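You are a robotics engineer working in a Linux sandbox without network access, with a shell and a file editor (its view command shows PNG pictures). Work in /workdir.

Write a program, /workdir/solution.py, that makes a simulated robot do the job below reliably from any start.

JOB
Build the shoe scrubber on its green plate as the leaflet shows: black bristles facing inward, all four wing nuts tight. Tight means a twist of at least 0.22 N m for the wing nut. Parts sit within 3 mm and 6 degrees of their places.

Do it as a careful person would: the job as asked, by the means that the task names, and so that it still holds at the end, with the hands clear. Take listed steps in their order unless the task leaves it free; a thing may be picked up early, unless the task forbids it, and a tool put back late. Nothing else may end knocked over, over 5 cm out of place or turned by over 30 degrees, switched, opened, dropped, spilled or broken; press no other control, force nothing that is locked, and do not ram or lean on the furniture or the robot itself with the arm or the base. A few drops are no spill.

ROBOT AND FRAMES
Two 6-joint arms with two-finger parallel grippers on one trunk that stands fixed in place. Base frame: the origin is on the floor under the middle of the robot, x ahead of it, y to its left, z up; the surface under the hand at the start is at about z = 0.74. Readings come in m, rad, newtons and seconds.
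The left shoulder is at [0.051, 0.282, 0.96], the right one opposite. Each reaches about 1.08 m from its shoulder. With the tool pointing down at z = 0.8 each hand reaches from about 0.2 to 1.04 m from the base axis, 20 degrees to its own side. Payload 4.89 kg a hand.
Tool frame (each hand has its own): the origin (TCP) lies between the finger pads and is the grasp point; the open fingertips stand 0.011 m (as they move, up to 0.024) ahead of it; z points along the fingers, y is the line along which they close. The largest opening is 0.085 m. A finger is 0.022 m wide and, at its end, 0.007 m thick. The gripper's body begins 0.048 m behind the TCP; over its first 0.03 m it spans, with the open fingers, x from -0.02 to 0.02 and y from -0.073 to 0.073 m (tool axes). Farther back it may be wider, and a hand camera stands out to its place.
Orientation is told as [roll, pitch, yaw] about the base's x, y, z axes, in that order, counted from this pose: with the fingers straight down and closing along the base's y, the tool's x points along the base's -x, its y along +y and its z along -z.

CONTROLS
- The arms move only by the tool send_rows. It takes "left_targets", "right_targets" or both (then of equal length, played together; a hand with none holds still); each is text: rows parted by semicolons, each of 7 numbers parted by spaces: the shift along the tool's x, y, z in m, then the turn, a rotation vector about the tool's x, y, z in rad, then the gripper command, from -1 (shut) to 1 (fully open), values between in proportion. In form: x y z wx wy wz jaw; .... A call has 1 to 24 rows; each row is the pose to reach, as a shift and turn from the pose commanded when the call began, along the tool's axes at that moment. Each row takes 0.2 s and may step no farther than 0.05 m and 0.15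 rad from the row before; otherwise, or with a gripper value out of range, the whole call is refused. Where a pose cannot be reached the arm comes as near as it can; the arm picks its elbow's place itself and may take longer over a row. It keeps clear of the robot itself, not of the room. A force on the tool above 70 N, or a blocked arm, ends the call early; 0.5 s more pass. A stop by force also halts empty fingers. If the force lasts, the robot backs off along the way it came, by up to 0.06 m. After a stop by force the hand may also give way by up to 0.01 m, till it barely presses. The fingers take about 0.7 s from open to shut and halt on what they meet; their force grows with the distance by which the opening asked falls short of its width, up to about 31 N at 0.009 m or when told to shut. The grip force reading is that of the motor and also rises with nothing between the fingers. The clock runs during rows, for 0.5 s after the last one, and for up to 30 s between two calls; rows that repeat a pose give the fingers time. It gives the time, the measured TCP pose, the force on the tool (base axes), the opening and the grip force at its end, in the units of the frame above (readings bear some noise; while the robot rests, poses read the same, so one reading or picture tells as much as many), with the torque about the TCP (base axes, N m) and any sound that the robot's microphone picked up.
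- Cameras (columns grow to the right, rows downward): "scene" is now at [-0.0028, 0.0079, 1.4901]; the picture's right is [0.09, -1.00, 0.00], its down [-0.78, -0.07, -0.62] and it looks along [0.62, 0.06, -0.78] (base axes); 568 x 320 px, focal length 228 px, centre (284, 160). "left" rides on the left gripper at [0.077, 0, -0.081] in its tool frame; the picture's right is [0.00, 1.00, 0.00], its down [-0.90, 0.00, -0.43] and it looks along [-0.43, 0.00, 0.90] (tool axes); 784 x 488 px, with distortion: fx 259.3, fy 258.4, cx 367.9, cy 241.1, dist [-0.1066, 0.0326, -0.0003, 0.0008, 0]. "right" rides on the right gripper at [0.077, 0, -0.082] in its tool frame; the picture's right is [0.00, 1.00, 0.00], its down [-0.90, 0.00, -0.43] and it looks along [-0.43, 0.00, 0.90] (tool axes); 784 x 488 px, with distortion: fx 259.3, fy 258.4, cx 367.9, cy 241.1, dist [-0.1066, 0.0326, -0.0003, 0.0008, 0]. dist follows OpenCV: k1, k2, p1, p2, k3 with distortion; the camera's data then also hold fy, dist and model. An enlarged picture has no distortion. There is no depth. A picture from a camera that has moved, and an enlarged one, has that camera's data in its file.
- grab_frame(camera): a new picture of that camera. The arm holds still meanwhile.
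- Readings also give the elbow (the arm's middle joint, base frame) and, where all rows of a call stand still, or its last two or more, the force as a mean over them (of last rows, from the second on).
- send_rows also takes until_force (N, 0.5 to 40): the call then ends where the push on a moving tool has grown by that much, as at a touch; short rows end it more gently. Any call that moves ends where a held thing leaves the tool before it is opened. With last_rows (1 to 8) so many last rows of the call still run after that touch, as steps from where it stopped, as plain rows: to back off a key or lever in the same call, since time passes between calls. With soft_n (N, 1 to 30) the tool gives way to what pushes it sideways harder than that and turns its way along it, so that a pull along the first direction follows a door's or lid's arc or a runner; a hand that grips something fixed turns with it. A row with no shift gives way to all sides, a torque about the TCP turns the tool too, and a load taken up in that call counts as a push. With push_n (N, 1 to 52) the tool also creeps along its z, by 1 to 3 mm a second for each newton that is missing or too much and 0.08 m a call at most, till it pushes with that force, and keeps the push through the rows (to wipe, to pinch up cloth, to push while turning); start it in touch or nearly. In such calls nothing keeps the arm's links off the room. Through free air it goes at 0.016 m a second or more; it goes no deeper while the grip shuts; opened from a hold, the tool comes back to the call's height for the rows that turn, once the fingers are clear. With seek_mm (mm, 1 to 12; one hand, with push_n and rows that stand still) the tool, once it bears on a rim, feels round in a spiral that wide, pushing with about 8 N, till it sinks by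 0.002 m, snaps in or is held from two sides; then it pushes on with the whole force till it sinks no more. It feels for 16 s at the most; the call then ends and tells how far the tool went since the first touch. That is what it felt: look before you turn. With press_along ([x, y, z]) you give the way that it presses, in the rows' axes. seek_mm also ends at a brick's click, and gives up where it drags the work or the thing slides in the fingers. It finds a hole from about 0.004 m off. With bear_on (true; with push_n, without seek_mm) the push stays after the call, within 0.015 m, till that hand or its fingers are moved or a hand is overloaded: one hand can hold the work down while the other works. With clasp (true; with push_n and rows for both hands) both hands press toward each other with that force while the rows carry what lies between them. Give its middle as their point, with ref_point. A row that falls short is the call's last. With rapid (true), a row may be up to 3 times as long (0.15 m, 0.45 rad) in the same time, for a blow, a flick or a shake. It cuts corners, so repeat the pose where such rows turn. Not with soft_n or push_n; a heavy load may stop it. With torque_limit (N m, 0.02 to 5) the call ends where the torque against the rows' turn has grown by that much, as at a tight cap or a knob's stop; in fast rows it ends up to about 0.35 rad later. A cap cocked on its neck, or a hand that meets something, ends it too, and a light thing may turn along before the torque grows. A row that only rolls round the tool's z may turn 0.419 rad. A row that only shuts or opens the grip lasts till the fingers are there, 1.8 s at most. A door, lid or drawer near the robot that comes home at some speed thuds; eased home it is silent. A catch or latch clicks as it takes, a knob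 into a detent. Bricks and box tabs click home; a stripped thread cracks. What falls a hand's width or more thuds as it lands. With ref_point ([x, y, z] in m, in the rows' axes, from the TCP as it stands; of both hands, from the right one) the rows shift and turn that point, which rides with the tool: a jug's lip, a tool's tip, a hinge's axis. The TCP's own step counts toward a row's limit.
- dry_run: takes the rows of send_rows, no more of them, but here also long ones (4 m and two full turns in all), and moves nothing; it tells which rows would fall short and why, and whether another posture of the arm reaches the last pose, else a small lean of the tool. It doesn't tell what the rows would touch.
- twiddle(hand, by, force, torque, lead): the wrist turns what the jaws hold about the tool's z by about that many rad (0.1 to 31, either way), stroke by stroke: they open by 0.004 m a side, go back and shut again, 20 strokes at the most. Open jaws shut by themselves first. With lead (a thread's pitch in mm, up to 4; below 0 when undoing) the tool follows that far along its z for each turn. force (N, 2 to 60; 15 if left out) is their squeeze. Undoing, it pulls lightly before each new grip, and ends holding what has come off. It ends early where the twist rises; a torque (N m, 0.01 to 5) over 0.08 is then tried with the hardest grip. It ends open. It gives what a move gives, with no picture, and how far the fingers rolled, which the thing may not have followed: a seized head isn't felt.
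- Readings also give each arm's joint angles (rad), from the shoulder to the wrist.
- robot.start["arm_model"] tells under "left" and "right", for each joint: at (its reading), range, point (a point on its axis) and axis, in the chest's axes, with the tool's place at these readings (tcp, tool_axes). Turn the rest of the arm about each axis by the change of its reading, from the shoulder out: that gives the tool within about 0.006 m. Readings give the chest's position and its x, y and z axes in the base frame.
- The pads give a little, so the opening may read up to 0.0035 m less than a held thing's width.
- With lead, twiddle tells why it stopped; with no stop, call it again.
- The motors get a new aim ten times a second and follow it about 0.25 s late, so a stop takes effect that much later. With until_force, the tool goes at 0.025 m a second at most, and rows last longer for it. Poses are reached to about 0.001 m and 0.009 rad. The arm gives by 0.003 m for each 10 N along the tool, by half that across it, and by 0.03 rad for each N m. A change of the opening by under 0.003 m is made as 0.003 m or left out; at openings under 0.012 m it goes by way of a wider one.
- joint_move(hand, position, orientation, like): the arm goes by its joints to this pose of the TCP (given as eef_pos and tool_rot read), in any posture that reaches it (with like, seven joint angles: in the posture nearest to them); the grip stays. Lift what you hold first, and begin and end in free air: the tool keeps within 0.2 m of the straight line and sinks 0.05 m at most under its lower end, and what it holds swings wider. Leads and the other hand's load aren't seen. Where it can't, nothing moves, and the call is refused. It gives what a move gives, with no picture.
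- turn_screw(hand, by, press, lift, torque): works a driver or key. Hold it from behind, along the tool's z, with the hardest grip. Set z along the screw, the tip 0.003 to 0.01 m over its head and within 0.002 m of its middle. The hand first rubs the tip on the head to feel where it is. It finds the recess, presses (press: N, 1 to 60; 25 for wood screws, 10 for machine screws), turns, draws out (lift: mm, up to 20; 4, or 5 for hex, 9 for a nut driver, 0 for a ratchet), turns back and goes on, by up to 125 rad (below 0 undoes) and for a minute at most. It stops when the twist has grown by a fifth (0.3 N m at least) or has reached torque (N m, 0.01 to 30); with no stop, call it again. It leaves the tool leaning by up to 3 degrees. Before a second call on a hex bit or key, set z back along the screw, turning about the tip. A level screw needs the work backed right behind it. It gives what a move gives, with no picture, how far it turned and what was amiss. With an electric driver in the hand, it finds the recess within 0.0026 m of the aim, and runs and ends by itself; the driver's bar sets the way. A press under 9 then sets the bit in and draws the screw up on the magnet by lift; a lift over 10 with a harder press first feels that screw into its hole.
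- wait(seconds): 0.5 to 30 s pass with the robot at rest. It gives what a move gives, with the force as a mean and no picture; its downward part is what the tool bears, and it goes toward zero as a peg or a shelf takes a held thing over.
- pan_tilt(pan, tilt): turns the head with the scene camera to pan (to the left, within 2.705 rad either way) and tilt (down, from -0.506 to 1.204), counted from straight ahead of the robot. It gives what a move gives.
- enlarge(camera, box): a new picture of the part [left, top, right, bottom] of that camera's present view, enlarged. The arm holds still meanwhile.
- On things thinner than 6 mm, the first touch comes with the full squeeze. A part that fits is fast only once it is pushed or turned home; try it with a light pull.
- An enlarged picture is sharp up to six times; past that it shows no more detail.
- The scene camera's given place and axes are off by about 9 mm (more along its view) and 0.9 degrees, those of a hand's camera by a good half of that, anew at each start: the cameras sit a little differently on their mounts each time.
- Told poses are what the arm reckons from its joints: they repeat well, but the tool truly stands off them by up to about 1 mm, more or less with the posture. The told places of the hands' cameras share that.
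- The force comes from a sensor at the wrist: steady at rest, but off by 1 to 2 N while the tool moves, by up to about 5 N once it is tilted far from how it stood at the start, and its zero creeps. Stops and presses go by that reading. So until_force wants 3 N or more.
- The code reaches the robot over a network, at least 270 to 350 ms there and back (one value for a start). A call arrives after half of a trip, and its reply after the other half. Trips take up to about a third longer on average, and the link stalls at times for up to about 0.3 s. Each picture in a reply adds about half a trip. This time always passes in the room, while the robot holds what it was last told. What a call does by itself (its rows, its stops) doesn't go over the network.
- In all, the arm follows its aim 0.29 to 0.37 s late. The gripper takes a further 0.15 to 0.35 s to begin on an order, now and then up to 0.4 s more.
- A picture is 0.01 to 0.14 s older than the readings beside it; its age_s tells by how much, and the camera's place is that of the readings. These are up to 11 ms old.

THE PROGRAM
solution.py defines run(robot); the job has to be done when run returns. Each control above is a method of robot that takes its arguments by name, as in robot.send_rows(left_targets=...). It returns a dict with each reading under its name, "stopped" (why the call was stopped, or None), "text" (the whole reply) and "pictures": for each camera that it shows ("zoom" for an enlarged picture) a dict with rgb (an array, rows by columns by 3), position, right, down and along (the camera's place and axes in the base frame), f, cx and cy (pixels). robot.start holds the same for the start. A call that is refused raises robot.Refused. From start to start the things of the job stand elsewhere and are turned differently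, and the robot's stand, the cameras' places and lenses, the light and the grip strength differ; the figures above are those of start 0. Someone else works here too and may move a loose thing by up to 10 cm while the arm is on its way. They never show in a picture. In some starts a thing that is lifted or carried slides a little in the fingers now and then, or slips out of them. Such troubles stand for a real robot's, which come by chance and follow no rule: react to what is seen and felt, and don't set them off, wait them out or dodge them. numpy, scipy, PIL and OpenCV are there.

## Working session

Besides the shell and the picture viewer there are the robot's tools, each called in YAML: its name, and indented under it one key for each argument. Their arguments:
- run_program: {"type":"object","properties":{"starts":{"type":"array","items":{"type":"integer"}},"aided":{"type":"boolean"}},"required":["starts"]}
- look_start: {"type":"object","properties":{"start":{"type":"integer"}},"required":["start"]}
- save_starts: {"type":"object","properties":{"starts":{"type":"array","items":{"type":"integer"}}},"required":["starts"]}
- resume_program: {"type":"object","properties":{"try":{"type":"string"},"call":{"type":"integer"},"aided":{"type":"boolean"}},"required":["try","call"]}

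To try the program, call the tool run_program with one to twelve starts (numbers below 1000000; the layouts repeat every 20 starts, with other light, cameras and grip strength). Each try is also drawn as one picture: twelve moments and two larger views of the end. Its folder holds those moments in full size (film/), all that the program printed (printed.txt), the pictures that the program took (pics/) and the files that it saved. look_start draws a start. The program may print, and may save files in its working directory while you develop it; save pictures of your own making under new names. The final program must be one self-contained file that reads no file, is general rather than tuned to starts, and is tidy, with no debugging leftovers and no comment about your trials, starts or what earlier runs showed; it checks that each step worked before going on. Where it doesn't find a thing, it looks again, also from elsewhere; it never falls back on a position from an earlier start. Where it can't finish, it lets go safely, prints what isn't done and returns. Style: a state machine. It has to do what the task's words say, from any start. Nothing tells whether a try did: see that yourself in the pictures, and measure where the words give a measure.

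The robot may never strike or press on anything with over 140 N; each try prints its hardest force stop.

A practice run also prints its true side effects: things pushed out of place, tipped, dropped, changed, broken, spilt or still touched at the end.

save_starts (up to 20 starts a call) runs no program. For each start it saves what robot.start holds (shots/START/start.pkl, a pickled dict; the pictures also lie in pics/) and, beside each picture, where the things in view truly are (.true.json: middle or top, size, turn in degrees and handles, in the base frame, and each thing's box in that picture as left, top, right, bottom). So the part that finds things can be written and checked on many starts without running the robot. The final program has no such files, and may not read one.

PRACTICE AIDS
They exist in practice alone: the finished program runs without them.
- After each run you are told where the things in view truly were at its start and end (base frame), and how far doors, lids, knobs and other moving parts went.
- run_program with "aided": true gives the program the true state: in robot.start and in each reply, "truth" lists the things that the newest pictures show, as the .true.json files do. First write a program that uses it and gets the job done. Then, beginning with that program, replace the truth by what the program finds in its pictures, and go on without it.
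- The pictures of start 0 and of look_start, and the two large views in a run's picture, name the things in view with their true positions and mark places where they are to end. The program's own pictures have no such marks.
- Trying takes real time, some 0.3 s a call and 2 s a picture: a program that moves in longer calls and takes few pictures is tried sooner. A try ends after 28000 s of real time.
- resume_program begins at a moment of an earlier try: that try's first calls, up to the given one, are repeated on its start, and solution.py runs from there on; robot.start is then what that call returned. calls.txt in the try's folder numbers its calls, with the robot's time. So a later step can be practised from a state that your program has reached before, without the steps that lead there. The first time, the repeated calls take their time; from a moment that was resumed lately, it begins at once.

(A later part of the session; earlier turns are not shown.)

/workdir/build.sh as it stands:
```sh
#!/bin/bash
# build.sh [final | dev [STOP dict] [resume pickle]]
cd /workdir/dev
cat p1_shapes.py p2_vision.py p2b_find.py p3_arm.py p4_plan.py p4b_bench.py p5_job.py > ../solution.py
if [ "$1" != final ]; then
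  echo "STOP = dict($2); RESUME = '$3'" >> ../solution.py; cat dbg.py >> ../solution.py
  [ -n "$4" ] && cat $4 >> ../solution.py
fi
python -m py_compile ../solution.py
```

```bash
cd /workdir; for f in runs/015_*/log.txt; do echo == $f; grep -B4 -E "TROUBLE|Error" $f | cut -c1-170 | head -24; tail -1 $f; done
```

```text
== runs/015_start0/log.txt
  feel from [0.2, -0.1, 15.1, 1.0, 0.8, 0.7] to [-0.1, -0.0, -0.5, 1.0, 0.8, 0.7] False [-0.6, 0.0, -0.3]
carry #86 t=215 cpu=29
insert #86 t=215 cpu=29
    #87 l {} pos [666.6, 383.0, 894.6] F [-0.2, -0.3, 0.2] T [0.04, -0.01, 0.0] w 0.0 row 4 (left hand): the held thing left the tool; the comman
  TROUBLE stopped in row 4 (left hand): the held thing left the tool; the commanded pose is now the measured one
--
insert #121 t=301 cpu=47
  held True share 0.90 off [-0.4, -0.5, -0.1, 0.2, -5.3, -5.9] w 32.0 at [612.0, 90.0, 883.0] tilt 0 err [-0.6, -0.4, 1.7] true tilt 1
  plate share 0.80 moved [0.6] [-0.1, 0.5, -0.2] at [612.0, 111.0, 788.0] tilt 0 err [0.2, -0.9, -1.4] true tilt 0
  plate share 0.81 moved [0.0] [0.0, -0.1, -0.0] at [612.0, 111.0, 788.0] tilt 0 err [0.2, -1.0, -1.4] true tilt 0
  TROUBLE the red brush does not go home
--
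insert #164 t=416 cpu=80
  held True share 0.88 off [0.8, -0.3, 0.6, -1.9, 7.2, -6.9] w 32.0 at [611.0, 91.0, 882.0] tilt 1 err [0.3, 0.0, -0.1] true tilt 1
  plate share 0.80 moved [0.4] [-0.2, 0.2, -0.1] at [612.0, 111.0, 788.0] tilt 0 err [0.2, -1.2, -1.4] true tilt 0
  plate share 0.82 moved [0.0] [0.0, -0.1, -0.0] at [612.0, 111.0, 788.0] tilt 0 err [0.2, -1.3, -1.4] true tilt 0
  TROUBLE the red brush does not go home
--
verify #215 t=532 cpu=96
  jaws 85.2 84.8
  settle red brush q 0.92 moved [0.3, -0.1, -0.1] at [610.0, 60.0, 771.0] tilt 1 err [0.2, -1.5, 0.5] true tilt 0
choose #218 t=538 cpu=97
  TROUBLE no red brush is in sight
recover #218 t=538 cpu=97
== runs/015_start1/log.txt
pick #102 t=247 cpu=32
  jaws 85.2 85.2
  feel from [-0.3, 0.4, -43.8, 2.0, 0.0, 0.7] to [-0.1, 0.3, -0.3, 2.0, 0.0, 0.7] False [0.3, -0.3, 0.4]
  settle red brush q 0.00 moved [-0.0, -0.0, -0.0] at [683.0, 191.0, 770.0] tilt 0 err [8.9, -54.9, 0.7] true tilt 0
  TROUBLE the red brush has moved
--
insert #163 t=384 cpu=50
  held True share 0.96 off [-0.5, -0.1, -3.1, -4.3, -15.2, -4.7] w 4.0 at [557.0, 5.0, 883.0] tilt 1 err [-0.2, 0.1, 3.1] true tilt 0
  plate share 0.87 moved [0.1] [0.5, 0.2, 0.1] at [609.0, 5.0, 788.0] tilt 0 err [-0.7, -1.0, -1.1] true tilt 0
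  plate share 0.92 moved [-0.0] [0.1, 0.3, -0.0] at [609.0, 5.0, 788.0] tilt 0 err [-0.6, -0.7, -1.1] true tilt 0
  TROUBLE the scraper bar does not go home
--
insert #206 t=494 cpu=76
  held True share 0.95 off [0.3, -0.4, -3.0, -2.3, -8.1, -4.3] w 4.0 at [556.0, 5.0, 884.0] tilt 1 err [-0.6, -0.8, 2.9] true tilt 1
  plate share 0.87 moved [2.3] [-0.3, 0.5, 0.1] at [609.0, 5.0, 788.0] tilt 0 err [-0.8, -1.0, -1.1] true tilt 0
  plate share 0.91 moved [-0.0] [0.2, 0.3, -0.0] at [609.0, 5.0, 788.0] tilt 0 err [-0.6, -0.7, -1.1] true tilt 0
  TROUBLE the scraper bar does not go home
--
insert #249 t=591 cpu=89
  held True share 0.97 off [-0.2, -0.1, -2.7, -3.9, 2.9, -3.6] w 4.0 at [557.0, 6.0, 882.0] tilt 0 err [-0.4, -0.2, 2.4] true tilt 1
  plate share 0.87 moved [2.8] [-0.2, 0.6, 0.1] at [609.0, 5.0, 788.0] tilt 0 err [-0.8, -0.9, -1.2] true tilt 0
  plate share 0.89 moved [-0.0] [0.1, 0.3, -0.0] at [609.0, 5.0, 788.0] tilt 0 err [-0.6, -0.6, -1.2] true tilt 0
  TROUBLE the scraper bar does not go home
recover #253 t=596 cpu=90
== runs/015_start12/log.txt
pick #101 t=254 cpu=33
  jaws 85.2 84.8
  feel from [0.2, -0.9, -43.3, 0.0, -2.0, -4.6] to [-0.0, -0.2, -0.3, 0.0, -0.0, 4.4] False [0.5, 0.2, 0.9]
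  settle red brush q 0.00 moved [0.1, -0.0, 0.0] at [722.0, 360.0, 770.0] tilt 0 err [-10.5, 97.3, 1.0] true tilt 0
  TROUBLE the red brush has moved
--
  feel from [0.3, 0.7, 101.6, 0.0, 0.0, -0.0] to [-0.5, -0.8, 0.4, -0.0, 10.0, -0.1] False [0.8, 0.8, -1.9]
  held True share 0.93 off [-0.4, -0.6, -2.8, -4.6, -30.6, -1.8] w 4.0 at [633.0, 52.0, 881.0] tilt 2 err [-1.2, -0.1, 5.2] true tilt 0
  plate share 0.84 moved [-0.1] [-0.4, 0.5, 0.0] at [686.0, 52.0, 788.0] tilt 0 err [-1.2, 0.7, -1.2] true tilt 0
  plate share 0.89 moved [0.0] [0.2, -0.0, -0.0] at [686.0, 52.0, 788.0] tilt 0 err [-1.0, 0.7, -1.3] true tilt 0
  TROUBLE the scraper bar does not go home
tighten #478 t=1129 cpu=113
== runs/015_start2/log.txt
tighten #368 t=863 cpu=66
== runs/015_start5/log.txt
pick #77 t=203 cpu=42
  jaws 85.2 85.1
  feel from [-0.3, -0.3, -44.2, -2.0, -7.0, -4.5] to [-0.2, 0.1, -0.2, -2.0, 2.0, -4.5] False [-0.3, 0.1, 0.7]
  settle red brush q 0.00 moved [0.0, -0.2, 0.0] at [774.0, 196.0, 770.0] tilt 0 err [-8.9, -51.3, 0.8] true tilt 0
  TROUBLE the red brush has moved
tighten #479 t=1099 cpu=111
== runs/015_start7/log.txt
insert #129 t=326 cpu=42
  held True share 0.81 off [0.4, 0.5, -0.1, -4.4, -8.2, 6.8] w 32.0 at [795.0, 80.0, 883.0] tilt 1 err [-0.7, 0.4, 0.9] true tilt 0
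  plate share 0.79 moved [-0.4] [0.1, 0.1, -0.2] at [797.0, 60.0, 788.0] tilt 0 err [-0.4, 0.9, -1.4] true tilt 0
  plate share 0.75 moved [-0.0] [0.0, 0.1, -0.0] at [797.0, 60.0, 788.0] tilt 0 err [-0.4, 1.0, -1.4] true tilt 0
  TROUBLE the red brush does not go home
--
  feel from [0.1, 0.1, 1.1, 3.0, -2.4, -1.1] to [0.1, 0.1, -0.1, 3.0, -2.4, -1.1] False [0.5, -0.1, -1.1]
survey #135 t=334 cpu=43
    #138 l {} pos [790.7, 229.0, 1055.0] F [-0.4, 0.0, 0.1] T [-0.01, -0.07, 0.0] w 0.0 row 8 (left hand): the held thing left the tool; the comman
    #138 ['heard: thud']
  TROUBLE stopped in row 8 (left hand): the held thing left the tool; the commanded pose is now the measured one
--
carry #239 t=595 cpu=78
insert #239 t=595 cpu=79
    #240 l {} pos [537.5, 2.9, 901.8] F [-0.4, 0.1, 0.4] T [0.01, -0.07, 0.0] w 0.0 row 8 (left hand): the held thing left the tool; the comman
    #240 ['heard: thud']
  TROUBLE stopped in row 8 (left hand): the held thing left the tool; the commanded pose is now the measured one
--
  plate share 0.69 moved [0.2] [0.0, -0.1, -0.1] at [797.0, 60.0, 788.0] tilt 0 err [-0.1, 0.7, -1.3] true tilt 0
  plate share 0.79 moved [-0.0] [-0.1, 0.0, -0.0] at [797.0, 60.0, 788.0] tilt 0 err [-0.2, 0.7, -1.3] true tilt 0
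  feel from [-0.1, -1.0, -105.3, 2.1, 1.8, 7.3] to [0.5, -0.8, -79.9, 2.1, 3.8, 7.3] True [-0.4, -0.3, 0.3]
  feel from [-0.2, 0.4, 25.5, 0.0, -0.0, -0.0] to [-0.1, 0.0, 0.1, -0.0, -2.0, 0.0] False [0.4, -0.6, 0.3]
  TROUBLE the sleeve does not go home
recover #323 t=776 cpu=95
```

```bash
cd /workdir; echo == 0; awk '/^insert #86/,0' runs/015_start0/log.txt | grep -E "^[a-z]|red brush|TROUB" | grep -v "plan\|settle" | cut -c1-150 | head -60; echo == 7; tail -32 runs/015_start7/log.txt | cut -c1-170
```

```text
== 0
insert #86 t=215 cpu=29
  TROUBLE stopped in row 4 (left hand): the held thing left the tool; the commanded pose is now the measured one
recover #87 t=217 cpu=29
survey #90 t=222 cpu=29
    red brush q 0.88 at [612.0, 111.0, 770.0] tilt 0 err [0.3, -0.5, 0.0] true tilt 0
    red brush q 0.88 at [673.0, 408.0, 769.0] tilt 0 err [0.7, -1.0, 0.1] true tilt 0
    red brush q 0.77 at [672.0, 281.0, 770.0] tilt 0 err [0.4, -1.2, 0.5] true tilt 0
choose #108 t=254 cpu=45
inspect #108 t=254 cpu=46
  examine red brush q 0.84 moved 0.9 at [673.0, 408.0, 770.0] tilt 0 err [0.6, -1.2, 1.0] true tilt 0
pick #113 t=282 cpu=47
carry #121 t=301 cpu=47
insert #121 t=301 cpu=47
  TROUBLE the red brush does not go home
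recover #125 t=305 cpu=48
survey #127 t=309 cpu=48
    red brush q 0.88 at [612.0, 111.0, 770.0] tilt 0 err [0.4, -0.4, 0.0] true tilt 0
    red brush q 0.87 at [672.0, 281.0, 770.0] tilt 0 err [0.1, -1.2, 0.8] true tilt 0
carry #144 t=339 cpu=77
set_down #144 t=339 cpu=77
choose #151 t=387 cpu=78
inspect #151 t=387 cpu=78
  examine red brush q 0.83 moved 0.2 at [362.0, 17.0, 761.0] tilt 0 err [0.2, -0.9, 0.8] true tilt 0
pick #156 t=396 cpu=79
carry #164 t=416 cpu=79
insert #164 t=416 cpu=80
  TROUBLE the red brush does not go home
recover #168 t=420 cpu=80
survey #170 t=424 cpu=80
    red brush q 0.88 at [612.0, 111.0, 770.0] tilt 0 err [0.4, -0.4, 0.0] true tilt 0
carry #187 t=455 cpu=94
set_down #187 t=455 cpu=94
choose #194 t=487 cpu=94
inspect #194 t=487 cpu=94
  examine red brush q 0.85 moved 0.4 at [363.0, 17.0, 761.0] tilt 0 err [-0.1, -1.1, 0.7] true tilt 0
pick #199 t=496 cpu=95
carry #207 t=516 cpu=96
insert #207 t=516 cpu=96
verify #215 t=532 cpu=96
choose #218 t=538 cpu=97
  TROUBLE no red brush is in sight
recover #218 t=538 cpu=97
== 7
inspect #287 t=708 cpu=93
  feel from [-0.1, 0.5, -29.6, 0.0, 5.0, 0.0] to [-0.3, 0.1, -0.2, 0.0, 5.0, 0.0] False [0.7, -0.1, 0.9]
  feel from [-0.1, 0.2, -29.8, 0.0, -2.0, 3.0] to [-0.5, -0.2, 0.1, 0.0, -2.0, 4.0] False [0.7, 0.4, 1.0]
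  examine sleeve q 0.96 moved 1.3 at [629.0, 435.0, 755.0] tilt 0 err [-0.2, 1.1, 0.5] true tilt 0
  plan sleeve [629.0, 435.0, 755.0] price 4.3 left  tool z [0.0, 0.0, -1.0] lean 0
pick #294 t=727 cpu=94
  jaws 85.2 85.3
  feel from [-0.0, -0.1, -45.6, 5.0, -2.0, -5.1] to [0.7, 0.3, 0.0, 5.0, -2.0, -5.1] False [0.7, -0.2, 1.0]
  settle sleeve q 0.96 moved [0.1, 0.1, 0.0] at [629.0, 435.0, 756.0] tilt 0 err [-0.1, 1.1, 0.5] true tilt 0
  jaws 39.0 38.8
  feel from [0.7, 0.3, -50.1, 5.2, -1.1, -1.2] to [-0.2, 0.0, -0.3, -4.8, 6.0, -1.1] False [0.4, -0.1, 1.4]
  jaws 0 18.0
  feel from [-0.1, -0.0, 15.0, -1.7, 2.1, -0.4] to [0.1, 0.3, -0.0, -1.7, 2.1, -0.4] False [0.2, -0.3, 0.2]
carry #302 t=745 cpu=94
insert #302 t=745 cpu=94
  held True share 0.65 off [1.6, 0.2, -0.3, -2.2, 9.2, 0.1] w 18.0 at [706.0, 148.0, 879.0] tilt 1 err [-1.5, -0.3, 1.1] true tilt 1
  plate share 0.67 moved [-1.4] [0.1, 0.2, -0.1] at [797.0, 60.0, 788.0] tilt 0 err [-0.1, 0.6, -1.3] true tilt 0
  plate share 0.80 moved [-0.0] [-0.1, 0.0, -0.0] at [797.0, 60.0, 788.0] tilt 0 err [-0.2, 0.6, -1.3] true tilt 0
  feel from [-0.4, -0.6, -105.1, -0.2, -1.8, -1.7] to [-0.1, -0.5, -80.0, -0.2, 0.2, -1.7] True [0.4, -0.5, 0.9]
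  feel from [0.2, 0.1, 25.1, -0.0, -0.0, 0.0] to [-0.1, -0.2, 0.2, -0.0, -2.0, 0.0] False [0.0, -0.2, -0.1]
  held True share 0.74 off [1.7, 0.3, -1.1, -6.0, -1.4, 0.3] w 18.0 at [709.0, 149.0, 879.0] tilt 1 err [-1.7, 1.1, 1.9] true tilt 1
  plate share 0.65 moved [-0.6] [0.2, 0.1, -0.2] at [797.0, 60.0, 788.0] tilt 0 err [0.1, 0.8, -1.4] true tilt 0
  plate share 0.80 moved [0.0] [-0.2, 0.0, -0.0] at [797.0, 60.0, 788.0] tilt 0 err [-0.1, 0.8, -1.4] true tilt 0
  feel from [0.4, -0.5, -105.2, -2.0, -1.4, -2.0] to [0.6, -0.8, -80.6, -0.0, -1.4, -2.0] True [-0.3, -0.7, 0.8]
  feel from [-0.0, 0.1, 24.7, -0.0, 0.0, 0.0] to [-0.8, 0.4, -0.5, -2.0, 0.0, 0.0] False [0.3, -0.4, 0.4]
  held True share 0.74 off [1.8, 0.4, -0.6, -11.8, -3.3, 0.5] w 18.0 at [710.0, 149.0, 878.0] tilt 1 err [-1.1, 0.8, 1.0] true tilt 1
  plate share 0.69 moved [0.2] [0.0, -0.1, -0.1] at [797.0, 60.0, 788.0] tilt 0 err [-0.1, 0.7, -1.3] true tilt 0
  plate share 0.79 moved [-0.0] [-0.1, 0.0, -0.0] at [797.0, 60.0, 788.0] tilt 0 err [-0.2, 0.7, -1.3] true tilt 0
  feel from [-0.1, -1.0, -105.3, 2.1, 1.8, 7.3] to [0.5, -0.8, -79.9, 2.1, 3.8, 7.3] True [-0.4, -0.3, 0.3]
  feel from [-0.2, 0.4, 25.5, 0.0, -0.0, -0.0] to [-0.1, 0.0, 0.1, -0.0, -2.0, 0.0] False [0.4, -0.6, 0.3]
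  TROUBLE the sleeve does not go home
recover #323 t=776 cpu=95
```

```bash
cd /workdir && for s in 2 5 12 7; do echo == $s; grep -A7 "^insert" runs/015_start$s/log.txt | grep -E "held|feel from .* True" | awk '/held/{printf "%s ", $0; next}{print}' | sed -E 's/ +held True share//; s/at \[[^]]*\] tilt [0-9]+//; s/true tilt [0-9]+//; s/feel from \[[^]]*\]//' | cut -c1-170; done
```

```text
== 2
 0.93 off [-1.2, -0.1, -2.1, 1.0, -29.3, -3.0] w 31.9  err [0.2, -0.2, 1.7]     to [-0.3, 0.5, -7.2, -3.0, 0.7, -3.4] True [-1.5, -1.0, -1.1]
 0.94 off [-0.7, 0.2, -1.2, 9.2, -36.9, -1.4] w 31.9  err [-0.2, -0.4, 1.2]    held True share 0.93 off [-0.2, -0.1, -1.2, 1.1, -13.6, 0.1] w 31.9 at [670.0, 64.0, 883.0]
 0.95 off [0.1, 0.1, -0.1, -1.3, -13.1, 1.3] w 31.9  err [-0.0, -1.0, 0.9]     to [0.2, 0.3, -5.4, -1.3, -10.1, -4.0] True [-1.5, 0.3, 0.6]
 0.95 off [-0.6, -0.6, -0.9, -0.8, 3.2, 5.4] w 3.9  err [-0.5, -1.2, 0.5]     to [-0.5, -0.2, -66.1, 1.1, -1.8, -7.7] True [-1.4, -0.2, -2.5]
   to [0.6, -0.3, -4.5, -0.8, -8.8, 1.3] True [-1.2, 0.1, -1.6]
 0.93 off [0.6, 0.6, -1.5, 3.1, 4.7, 12.2] w 3.9  err [0.1, -0.8, 0.5]     to [-0.5, -0.2, -64.3, 3.1, -6.3, 0.6] True [0.4, -0.5, -1.9]
   to [0.5, 0.5, -4.8, 3.1, 8.7, 0.7] True [0.5, -0.4, -0.6]
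 0.92 off [0.1, -0.7, -0.7, 1.9, -4.9, 0.1] w 17.6  err [-0.9, -0.8, 0.3]     to [0.2, 0.2, -4.6, -3.2, 0.1, 3.8] True [-1.1, -0.8, 1.9]
 0.96 off [0.1, -0.8, 0.5, -1.0, -4.3, 0.0] w 17.9  err [-0.6, -0.8, 0.1]     to [-0.3, 0.2, -4.5, 1.0, 0.7, 2.4] True [-1.5, -0.3, 0.8]
 0.94 off [-0.5, -1.0, 0.1, -1.1, -3.7, 0.3] w 17.6  err [-0.1, -0.7, 0.3]     to [-0.0, -0.1, -4.0, 1.9, -3.7, -3.9] True [-1.1, -0.3, 0.8]
 0.98 off [0.1, -0.2, 0.6, 1.4, -3.5, 0.2] w 18.8  err [0.3, -1.1, -0.2]     to [-0.2, 0.5, -3.9, -0.6, -0.5, -0.1] True [0.9, -0.1, 0.9]
 0.96 off [0.3, -1.5, 0.5, -18.0, 3.7, 3.6] w 53.2  err [0.4, -0.7, 0.0]     to [-0.2, 0.2, -3.9, 1.0, 0.6, -3.3] True [1.4, -0.1, 0.6]
 0.98 off [2.1, 0.9, -0.5, 11.7, -0.1, 6.7] w 53.2  err [-0.4, -0.5, 0.3]     to [0.2, -0.1, -4.3, -2.3, -0.0, -0.7] True [0.7, 0.1, 1.7]
 0.98 off [0.0, -0.2, -0.3, 4.8, 1.3, -3.6] w 16.0  err [-0.2, -1.1, 0.2]     to [0.6, -0.2, -11.9, -0.2, -1.7, 4.4] True [0.1, -0.4, 1.1]
== 5
 0.94 off [0.5, -0.3, 1.0, -5.7, 2.9, 3.1] w 31.9  err [-0.1, -0.7, 0.7]     to [0.0, 0.4, -4.2, -0.7, 0.9, 4.3] True [0.1, -1.2, 0.6]
 0.90 off [0.7, -0.5, -0.3, -3.1, 10.4, -1.3] w 31.9  err [-0.1, -0.2, 0.3]     to [-0.1, -0.5, -4.6, -3.1, 1.4, 2.7] True [-1.0, 0.3, 2.2]
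 0.94 off [0.1, -0.1, 0.2, 1.4, -4.8, 1.4] w 31.9  err [-0.1, -0.8, 1.1]     to [-0.5, -0.4, -5.1, -1.6, -4.8, -1.1] True [-0.2, -0.2, 0.2]
 0.87 off [-0.3, 1.2, -1.2, -2.9, 9.8, 8.0] w 4.0  err [0.7, -1.5, 0.6]     to [0.3, -0.4, -4.4, 0.1, 0.8, 0.1] True [0.3, 0.2, -2.0]
 0.96 off [0.2, 0.9, 0.4, 3.4, 54.1, 0.6] w 4.0  err [-0.0, -0.5, -2.6]     to [-2.6, 0.7, -58.2, 1.2, 4.1, -2.6] True [-0.8, 0.6, -2.4]
   to [-1.7, 1.2, -53.2, 1.4, -1.9, 0.4] True [-2.4, 2.4, -2.6]
 0.98 off [0.3, 1.1, -0.6, 2.6, -12.5, -1.1] w 4.0  err [0.4, -0.5, -0.6]    held True share 0.92 off [0.7, 0.6, -1.0, 2.5, -4.3, 0.1] w 17.7 at [654.0, 48.0, 878.0] tilt
 0.96 off [0.6, 0.4, 0.1, 4.4, 6.7, 0.0] w 18.8  err [0.2, 0.1, -0.8]     to [-0.1, 0.4, -3.6, -0.6, 2.6, 1.1] True [-0.1, 0.3, 1.8]
 0.97 off [0.1, 0.2, -0.4, 2.3, 4.4, 0.6] w 18.8  err [0.5, -0.9, -0.6]     to [-0.2, 0.0, -3.7, 0.3, -4.6, -1.6] True [0.5, 0.8, 0.8]
 0.98 off [0.2, -0.1, 0.1, 3.4, -2.9, 0.6] w 18.8  err [0.2, -0.6, -0.6]     to [-0.3, 0.0, -3.7, 1.4, 2.1, 0.3] True [0.9, -0.1, 0.8]
 0.92 off [-0.4, -0.2, -0.9, 2.8, -12.0, -5.5] w 53.2  err [0.7, -0.8, 0.7]     to [0.1, 0.1, -26.5, -0.3, -7.0, 0.2] True [2.9, 1.0, -6.1]
   to [-0.4, 0.1, -16.2, 0.8, 4.0, -1.8] True [0.8, 0.4, -1.9]
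 0.95 off [-0.1, -0.2, -1.0, 5.3, -72.2, 3.1] w 52.8  err [0.2, -0.4, 0.2]    held True share 0.91 off [-0.1, -0.6, -0.0, -8.3, 2.8, 4.6] w 52.8 at [737.0, 2.0, 878.0] ti
 0.97 off [0.6, -0.1, 0.9, -0.9, 8.0, 4.5] w 16.0  err [0.3, -0.9, -0.8]     to [-0.2, -0.2, -10.7, 2.0, -3.1, -1.7] True [0.6, 0.0, 0.8]
== 12
 0.82 off [0.0, 0.2, 0.3, 3.3, 4.9, 1.8] w 32.0  err [-0.8, 0.2, 1.2]     to [-0.7, 0.5, -5.0, 0.3, 0.8, 5.3] True [-0.1, -0.4, 1.1]
 0.79 off [0.5, 0.1, 0.2, 2.3, -1.6, 0.5] w 32.0  err [-1.4, 0.0, 0.4]     to [-0.4, 0.2, -4.7, 2.3, -3.6, 0.1] True [0.7, 0.3, 0.4]
 0.83 off [-0.3, 0.3, 0.7, 5.6, -4.3, -3.0] w 32.0  err [-1.0, 0.2, 0.6]     to [0.5, -0.1, -4.4, -1.4, -4.3, -0.6] True [0.2, 0.5, 0.9]
 0.95 off [0.0, -0.7, -1.9, -3.2, 31.3, -2.7] w 4.0  err [-1.0, -0.8, 4.4]     to [0.1, 0.2, -8.1, -0.2, -8.7, -2.2] True [0.4, 0.1, -1.6]
   to [0.1, -0.3, -7.3, -1.2, -1.7, -2.2] True [0.4, 0.5, -1.5]
 0.94 off [-0.3, -0.4, -2.5, -3.8, -0.5, -2.0] w 4.0  err [-0.4, -1.1, 4.1]    held True share 0.94 off [0.2, -0.5, -2.2, -2.5, 4.5, -1.9] w 4.0 at [634.0, 52.0, 883.0] t
 0.95 off [0.1, -0.6, -1.1, -6.6, -2.6, -2.5] w 4.0  err [-0.4, 0.5, 0.9]     to [0.1, -0.4, -4.3, 0.4, -0.5, -0.1] True [0.3, 0.3, 0.4]
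 0.86 off [0.5, 0.0, -0.1, 1.6, 1.0, 0.2] w 18.7  err [-1.3, 0.7, 0.1]     to [0.0, 0.3, -4.0, 1.6, -6.0, -1.2] True [0.6, 0.4, 0.5]
 0.97 off [0.1, -0.1, -0.2, -1.2, -1.7, -0.1] w 17.6  err [-1.3, 0.4, -0.4]     to [-0.3, -0.1, -3.7, -1.2, 0.3, 4.9] True [0.1, -0.4, 0.2]
 0.93 off [-0.3, -0.2, -2.6, -0.3, -6.3, -0.1] w 17.6  err [-0.9, 0.7, 1.5]     to [0.2, -0.3, -79.8, 1.7, -3.3, -1.2] True [-0.2, -0.4, -0.6]
 0.91 off [-0.4, -0.2, -2.1, -2.0, 2.7, -0.3] w 17.6  err [-0.9, 0.7, 0.4]    held True share 0.96 off [-0.4, -0.4, -0.0, -1.4, 0.3, 0.2] w 18.7 at [767.0, -43.0, 878.0] 
 0.96 off [-0.1, 0.9, -1.5, 9.8, 2.7, 0.1] w 52.7  err [-0.3, -0.4, -0.0]     to [-0.7, -0.1, -4.6, 0.9, -0.4, 2.3] True [0.5, 0.1, 0.8]
 0.96 off [0.9, -1.0, -0.4, -14.2, -1.5, -2.4] w 52.7  err [-1.3, 0.8, 0.1]     to [-0.1, 0.1, -4.9, -5.2, 0.5, -1.0] True [0.2, -0.4, 0.9]
 0.93 off [0.5, -0.4, 0.7, 3.5, 1.2, -5.7] w 16.0  err [-0.2, 0.8, -0.4]     to [-0.3, -0.3, -17.5, 0.5, -1.8, -2.7] True [-0.5, 0.7, -0.8]
 0.94 off [0.8, -0.1, 0.7, 3.9, 22.4, -5.1] w 16.0  err [-0.8, 0.3, 0.2]  
== 7
 0.83 off [0.5, 0.5, -0.5, -3.4, -1.6, 8.1] w 32.0  err [0.1, -0.0, 0.9]     to [0.4, -0.7, -10.8, 1.6, -1.6, 0.2] True [0.8, -0.8, -1.2]
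 0.78 off [0.7, 0.7, -0.6, -0.5, -0.4, 8.6] w 32.0  err [-0.4, 0.4, 0.6]    held True share 0.79 off [0.2, 0.5, -0.1, -4.6, 5.3, 11.7] w 32.0 at [797.0, 40.0, 884.0] tilt
 0.85 off [0.6, 0.4, 1.3, 4.5, 16.6, 4.2] w 32.0  err [0.3, 0.6, -0.3]    held True share 0.81 off [0.4, 0.5, -0.1, -4.4, -8.2, 6.8] w 32.0 at [795.0, 80.0, 883.0] tilt 1
 0.91 off [0.2, 0.6, -2.5, -5.0, -18.2, 0.1] w 4.0  err [-0.2, 0.3, 2.6]     to [0.5, -0.7, -6.4, -0.0, -4.2, 1.2] True [0.2, 0.0, -1.6]
    #240 l {} pos [537.5, 2.9, 901.8] F [-0.4, 0.1, 0.4] T [0.01, -0.07, 0.0] w 0.0 row 8 (left hand): the held thing left the tool; the comman   TROUBLE stopped in row 8
 0.65 off [1.6, 0.2, -0.3, -2.2, 9.2, 0.1] w 18.0  err [-1.5, -0.3, 1.1]     to [-0.1, -0.5, -80.0, -0.2, 0.2, -1.7] True [0.4, -0.5, 0.9]
 0.74 off [1.7, 0.3, -1.1, -6.0, -1.4, 0.3] w 18.0  err [-1.7, 1.1, 1.9]  
```

```bash
cd /workdir/dev; wc -l *.py; cat build.sh; cat p1_shapes.py
```

```text
    67 base0.py
    31 cal1.py
    50 data.py
   125 dbg.py
    14 mont.py
    33 off.py
   259 p1_shapes.py
   343 p2_vision.py
   220 p2b_find.py
   145 p3_arm.py
   155 p4_plan.py
   153 p4b_bench.py
   413 p5_job.py
    31 rect.py
     8 t1.py
    18 t2.py
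    43 t3.py
    15 t4.py
    54 t5.py
    35 t6.py
    22 t7.py
    36 t8.py
    18 t9.py
    16 topview.py
    21 x_servo.py
    56 x_survey.py
    15 x_wall.py
  2396 total
"""Builds the shoe scrubber: red brushes, scraper bars, sleeves, side brushes, wing nuts.

Poses are 4 x 4 matrices in the base frame, lengths are metres (shapes are drawn in mm).
"""
from functools import cached_property, lru_cache

import cv2
import numpy as np
from scipy.optimize import least_squares
from scipy.spatial.transform import Rotation

MM = 0.001
PI = np.pi
X, Y, Z = np.eye(3)
TABLE = 0.74


class Trouble(Exception):
    """A step did not go as planned; the state machine decides what to do about it."""


# ---------------------------------------------------------------- poses

def frame(rotation=np.eye(3), place=(0, 0, 0)):
    pose = np.eye(4)
    pose[:3, :3], pose[:3, 3] = rotation, place
    return pose


def shift(*place):
    return frame(place=np.ravel(place))


def turn(vector):
    return frame(Rotation.from_rotvec(vector).as_matrix())


def apply(pose, points):
    return np.asarray(points) @ pose[:3, :3].T + pose[:3, 3]


def inverse(pose):
    return np.linalg.inv(pose)


def twist(pose):
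    """Shift and rotation vector of a pose, as six numbers."""
    return np.r_[pose[:3, 3], Rotation.from_matrix(pose[:3, :3]).as_rotvec()]


def untwist(six):
    return shift(six[:3]) @ turn(six[3:])


def gap(a, b):
    """Distance and angle between two poses."""
    six = twist(inverse(a) @ b)
    return np.linalg.norm(six[:3]), np.linalg.norm(six[3:])


def about(point, vector):
    """A turn about an axis through the point."""
    return shift(point) @ turn(vector) @ shift(-np.asarray(point))


def unit(v):
    return v / np.maximum(np.linalg.norm(v, axis=-1, keepdims=True), 1e-12)


def grid(*axes):
    return np.stack(np.meshgrid(*axes, indexing='ij'), -1).reshape(-1, len(axes))


DOWN = frame(np.diag([-1.0, 1.0, -1.0]))


# ---------------------------------------------------------------- shapes

class Prism:
    """A convex outline (mm, anticlockwise) drawn out from z0 to z1."""

    def __init__(self, outline, z0, z1, colour=None, pose=np.eye(4), smooth=False, sharpness=1.0):
        self.outline = np.array(outline, float) * MM
        self.z0, self.z1, self.pose = z0 * MM, z1 * MM, pose
        self.colour, self.smooth, self.sharpness = colour, smooth, sharpness
        count = len(self.outline)
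        low, high = (np.c_[self.outline, np.full(count, z)] for z in (self.z0, self.z1))
        self.low, self.high = apply(pose, low), apply(pose, high)
        sides = np.cross(unit(np.roll(low, -1, 0) - low), Z)
        self.normals = np.vstack([sides, -Z, Z]) @ pose[:3, :3].T
        self.offsets = np.sum(self.normals * np.vstack([self.low, self.low[0], self.high[0]]), 1)

    def edges(self, step):
        """Rows of point, tangent, both faces' normals, smooth flag and weight."""
        rows, count = [], len(self.outline)
        for i in range(count):
            j = (i + 1) % count
            for a, b, face, smooth in ((self.low[i], self.low[j], count, False),
                                       (self.high[i], self.high[j], count + 1, False),
                                       (self.low[j], self.high[j], j, self.smooth)):
                n = max(1, round(np.linalg.norm(b - a) / step))
                for k in range(n):
                    rows.append(np.r_[a + (b - a) * (k + 0.5) / n, unit(b - a), self.normals[i],
                                      self.normals[face], smooth, self.sharpness])
        return np.array(rows)

    def faces(self, step):
        """Rows of point and normal, spread over the surface."""
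        rows, count = [], len(self.outline)

        def spread(a, b):
            n = max(1, round(np.max(np.abs(b - a)) / step))
            return a + np.multiply.outer((np.arange(n) + 0.5) / n, b - a)
        for i in range(count):
            for p in spread(self.outline[i], self.outline[(i + 1) % count]):
                rows += [np.r_[apply(self.pose, np.r_[p, z]), self.normals[i]]
                         for z in spread(self.z0, self.z1)]
        for p in grid(*map(spread, self.outline.min(0), self.outline.max(0))):
            for z, face in ((self.z0, count), (self.z1, count + 1)):
                point = apply(self.pose, np.r_[p, z])
                if np.all(self.normals @ point - self.offsets < 1e-6):
                    rows.append(np.r_[point, self.normals[face]])
        return np.array(rows)

    def span(self, origins, ways, shrink=0.0):
        """Where the lines origin + t * way enter and leave the prism."""
        rate = ways @ self.normals.T
        rate = np.where(np.abs(rate) < 1e-9, 1e-9, rate)
        t = (self.offsets - shrink - origins @ self.normals.T) / rate
        return np.where(rate < 0, t, -np.inf).max(1), np.where(rate > 0, t, np.inf).min(1)


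def box(x0, x1, y0, y1, z0, z1, colour=None, **more):
    return Prism([(x0, y0), (x1, y0), (x1, y1), (x0, y1)], z0, z1, colour, **more)


def rod(x, y, radius, z0, z1, colour=None, sides=24, **more):
    angles = np.arange(sides) * 2 * PI / sides
    radius = radius * 2 / (1 + np.cos(PI / sides))
    outline = np.c_[x + radius * np.cos(angles), y + radius * np.sin(angles)]
    return Prism(outline, z0, z1, colour, smooth=True, **more)


def ring(x, y, z, radius, facing=1, weight=1.0, count=20):
    """Edge rows of a circle (mm) that lies in a face, such as a hole's rim."""
    angles = (np.arange(count) + 0.5) * 2 * PI / count
    out = np.c_[np.cos(angles), np.sin(angles), np.zeros(count)]
    tail = np.tile(np.r_[facing * Z, facing * Z, 0, weight], (count, 1))
    return np.c_[(np.array([x, y, z]) + radius * out) * MM, np.cross(Z, out), tail]


class Shape:
    """A rigid thing made of prisms, with sample points on its edges and faces."""

    def __init__(self, prisms, rings=(), step=4 * MM):
        self.prisms = prisms
        self.corners = np.vstack([np.vstack([p.low, p.high]) for p in prisms])
        self.middle = (self.corners.min(0) + self.corners.max(0)) / 2
        self.radius = np.linalg.norm(self.corners - self.middle, axis=1).max()
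        edges = np.vstack([p.edges(step) for p in prisms])
        a, b, c = (self.contains(edges[:, :3] + 0.1 * MM * (i * edges[:, 6:9] + j * edges[:, 9:12]))
                   for i, j in ((1, 1), (1, -1), (-1, 1)))
        self.edges = np.vstack([edges[(a == (b | c)) & ~(b & c) | (edges[:, 12] > 0)], *rings])
        faces = [p.faces(1.5 * step) for p in prisms]
        self.faces = np.vstack(faces)
        self.colours = np.concatenate([[p.colour] * len(f) for p, f in zip(prisms, faces)])

    def contains(self, points, margin=0.0):
        return np.any([np.all(points @ p.normals.T - p.offsets < margin, 1) for p in self.prisms], 0)

    def hides(self, points, eye):
        """Which points this shape hides from the eye (all in the shape's frame)."""
        hidden = np.zeros(len(points), bool)
        ways = unit(eye - points)
        near = np.linalg.norm(np.cross(self.middle - points, ways), axis=1) < self.radius
        if near.any():
            points, ways = points[near], ways[near]
            reach = np.linalg.norm(eye - points, axis=1)
            for prism in self.prisms:
                enter, leave = prism.span(points, ways, 0.15 * MM)
                hidden[near] |= (enter < leave) & (leave > 0) & (enter < reach)
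        return hidden


UPRIGHT = turn(X * PI / 2)      # makes a prism's outline stand in the x-z plane
ACROSS = frame(np.array([Y, Z, X]).T)      # the same for the y-z plane
STUDS = [(x, y) for x in (-93, 93) for y in (-83, 83)]
PINS = [(x, y) for x in (0, -50, 50) for y in (-83, 83)]
PLATE_TOP, PIN_TOP, COLLAR_TOP, STUD_TOP = 10, 17, 18, 98
WING = [(6.3, 3.0), (11.5, 4.5), (19.2, 12.3), (19.2, 18.5), (17, 21.4), (11.5, 20.7), (6.3, 11.5)]


def plate_outline():
    arc = np.linspace(0, PI / 2, 5)
    return [(sx * 110 + 10 * np.cos(a + k * PI / 2), sy * 98 + 10 * np.sin(a + k * PI / 2))
            for k, (sx, sy) in enumerate(((1, 1), (-1, 1), (-1, -1), (1, -1))) for a in arc]


SHAPES = {
    'plate': Shape(
        [Prism(plate_outline(), 0, PLATE_TOP, 'green', smooth=True, sharpness=0.3)]
        + [rod(x, y, 11, PLATE_TOP, COLLAR_TOP, 'green', 16, sharpness=0.3) for x, y in STUDS]
        + [rod(x, y, 4, COLLAR_TOP, STUD_TOP - 2.5, 'steel', 16, sharpness=0.6) for x, y in STUDS]
        + [rod(x, y, 4, PLATE_TOP, PIN_TOP - 2, 'steel', 12, sharpness=0.1) for x, y in PINS],
        [ring(x, y, STUD_TOP, 3) for x, y in STUDS] + [ring(x, y, PIN_TOP, 2.8) for x, y in PINS],
        step=8 * MM),
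    'tray': Shape(
        [box(-140, 140, -125, 125, 0, 9, 'board')]
        + [rod(-110, y, 3.5, 9, 21, 'board', 8, sharpness=0.1) for y in (-93, -31, 31, 93)], step=8 * MM),
    'red brush': Shape(
        [box(-71, 71, -16, 16, 0, 20, 'wood', sharpness=0.6), box(-96, -71, -16, 16, 0, 7, 'wood'),
         box(71, 96, -16, 16, 0, 7, 'wood'), box(-66, 66, -13, 13, 20, 40, 'red', sharpness=0.05)],
        [ring(x, 0, z, 4.5, facing) for x in (-83, 83) for z, facing in ((7, 1), (0, -1))]),
    'scraper bar': Shape(
        [box(-106, 106, -10, 10, 0, 4, 'steel'), box(-45, 45, -2, 2, 4, 34, 'steel')],
        [ring(x, 0, z, 4.6, facing) for x in (-93, 93) for z, facing in ((4, 1), (0, -1))]),
    'sleeve': Shape(
        [rod(0, 0, 9.4, 0, 30, 'black', 32)],
        [ring(0, 0, z, 4.6, facing, 0.7) for z, facing in ((30, 1), (0, -1))], step=2 * MM),
    'side brush': Shape(
        [box(-100, 100, -13, 13, 0, 30, 'wood'), box(-65, 65, 13, 40, 4, 26, 'black', sharpness=0.05)],
        [ring(x, 0, z, 4.6, facing) for x in (-83, 83) for z, facing in ((30, 1), (0, -1))]),
    'wing nut': Shape(
        [rod(0, 0, 7.7, 0, 11.5, 'brass', 32)]
        + [Prism(WING, -1.7, 1.7, 'brass', turn(Z * a) @ UPRIGHT) for a in (0, PI)],
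        [ring(0, 0, z, 4.6, facing, 0.5) for z, facing in ((11.5, 1), (0, -1))], step=1.5 * MM),
}


def fingertip(width):
    """How far the fingertips stand ahead of the TCP at this opening."""
    return np.sqrt(0.0575 ** 2 - (width / 2 - 0.0055) ** 2) - 0.033


@lru_cache(maxsize=None)
def gripper(opening):
    """Prisms of the fingers and of the rest of the hand at this opening (whole mm)."""
    half, tip = opening / 2, fingertip(opening * MM) / MM
    pad = [(-11, tip - 37.5), (11, tip - 37.5), (11, tip - 3), (8, tip), (-8, tip), (-11, tip - 3)]
    elbow = (66 + half / 10, -60 - 0.7 * half)
    link = [(half, tip - 39), (min(half, 10), -75), (elbow[0], elbow[1] - 8), elbow,
            (half + 33, tip - 43), (half + 14, tip - 37)]
    link = cv2.convexHull(np.float32(link))[:, 0]
    fingers, hand = [], []
    for side in (np.eye(4), turn(Z * PI)):
        fingers.append(Prism(pad, -half - 7, -half, pose=side @ UPRIGHT))
        fingers.append(box(-7, 7, half + 7, half + 14, tip - 38, tip - 6, pose=side))
        hand.append(Prism(link, -17, 17, pose=side @ ACROSS))
    camera = [(65, -93), (75, -115), (100, -103), (90, -81)]
    hand += [box(-20, 20, -36, 36, -100, -47), rod(0, 0, 39, -200, -99, sides=12),
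             box(-54, -30, -15, 15, -119, -81), Prism(camera, -14, 14, pose=UPRIGHT)]
    return fingers, hand


@lru_cache(maxsize=None)
def gripper_outline(opening):
    """The part of the hand that stands in its own camera's picture."""
    fingers, hand = gripper(opening)
    return Shape(fingers + hand[:3], step=0.1)cat: build.sh: No such file or directory
```

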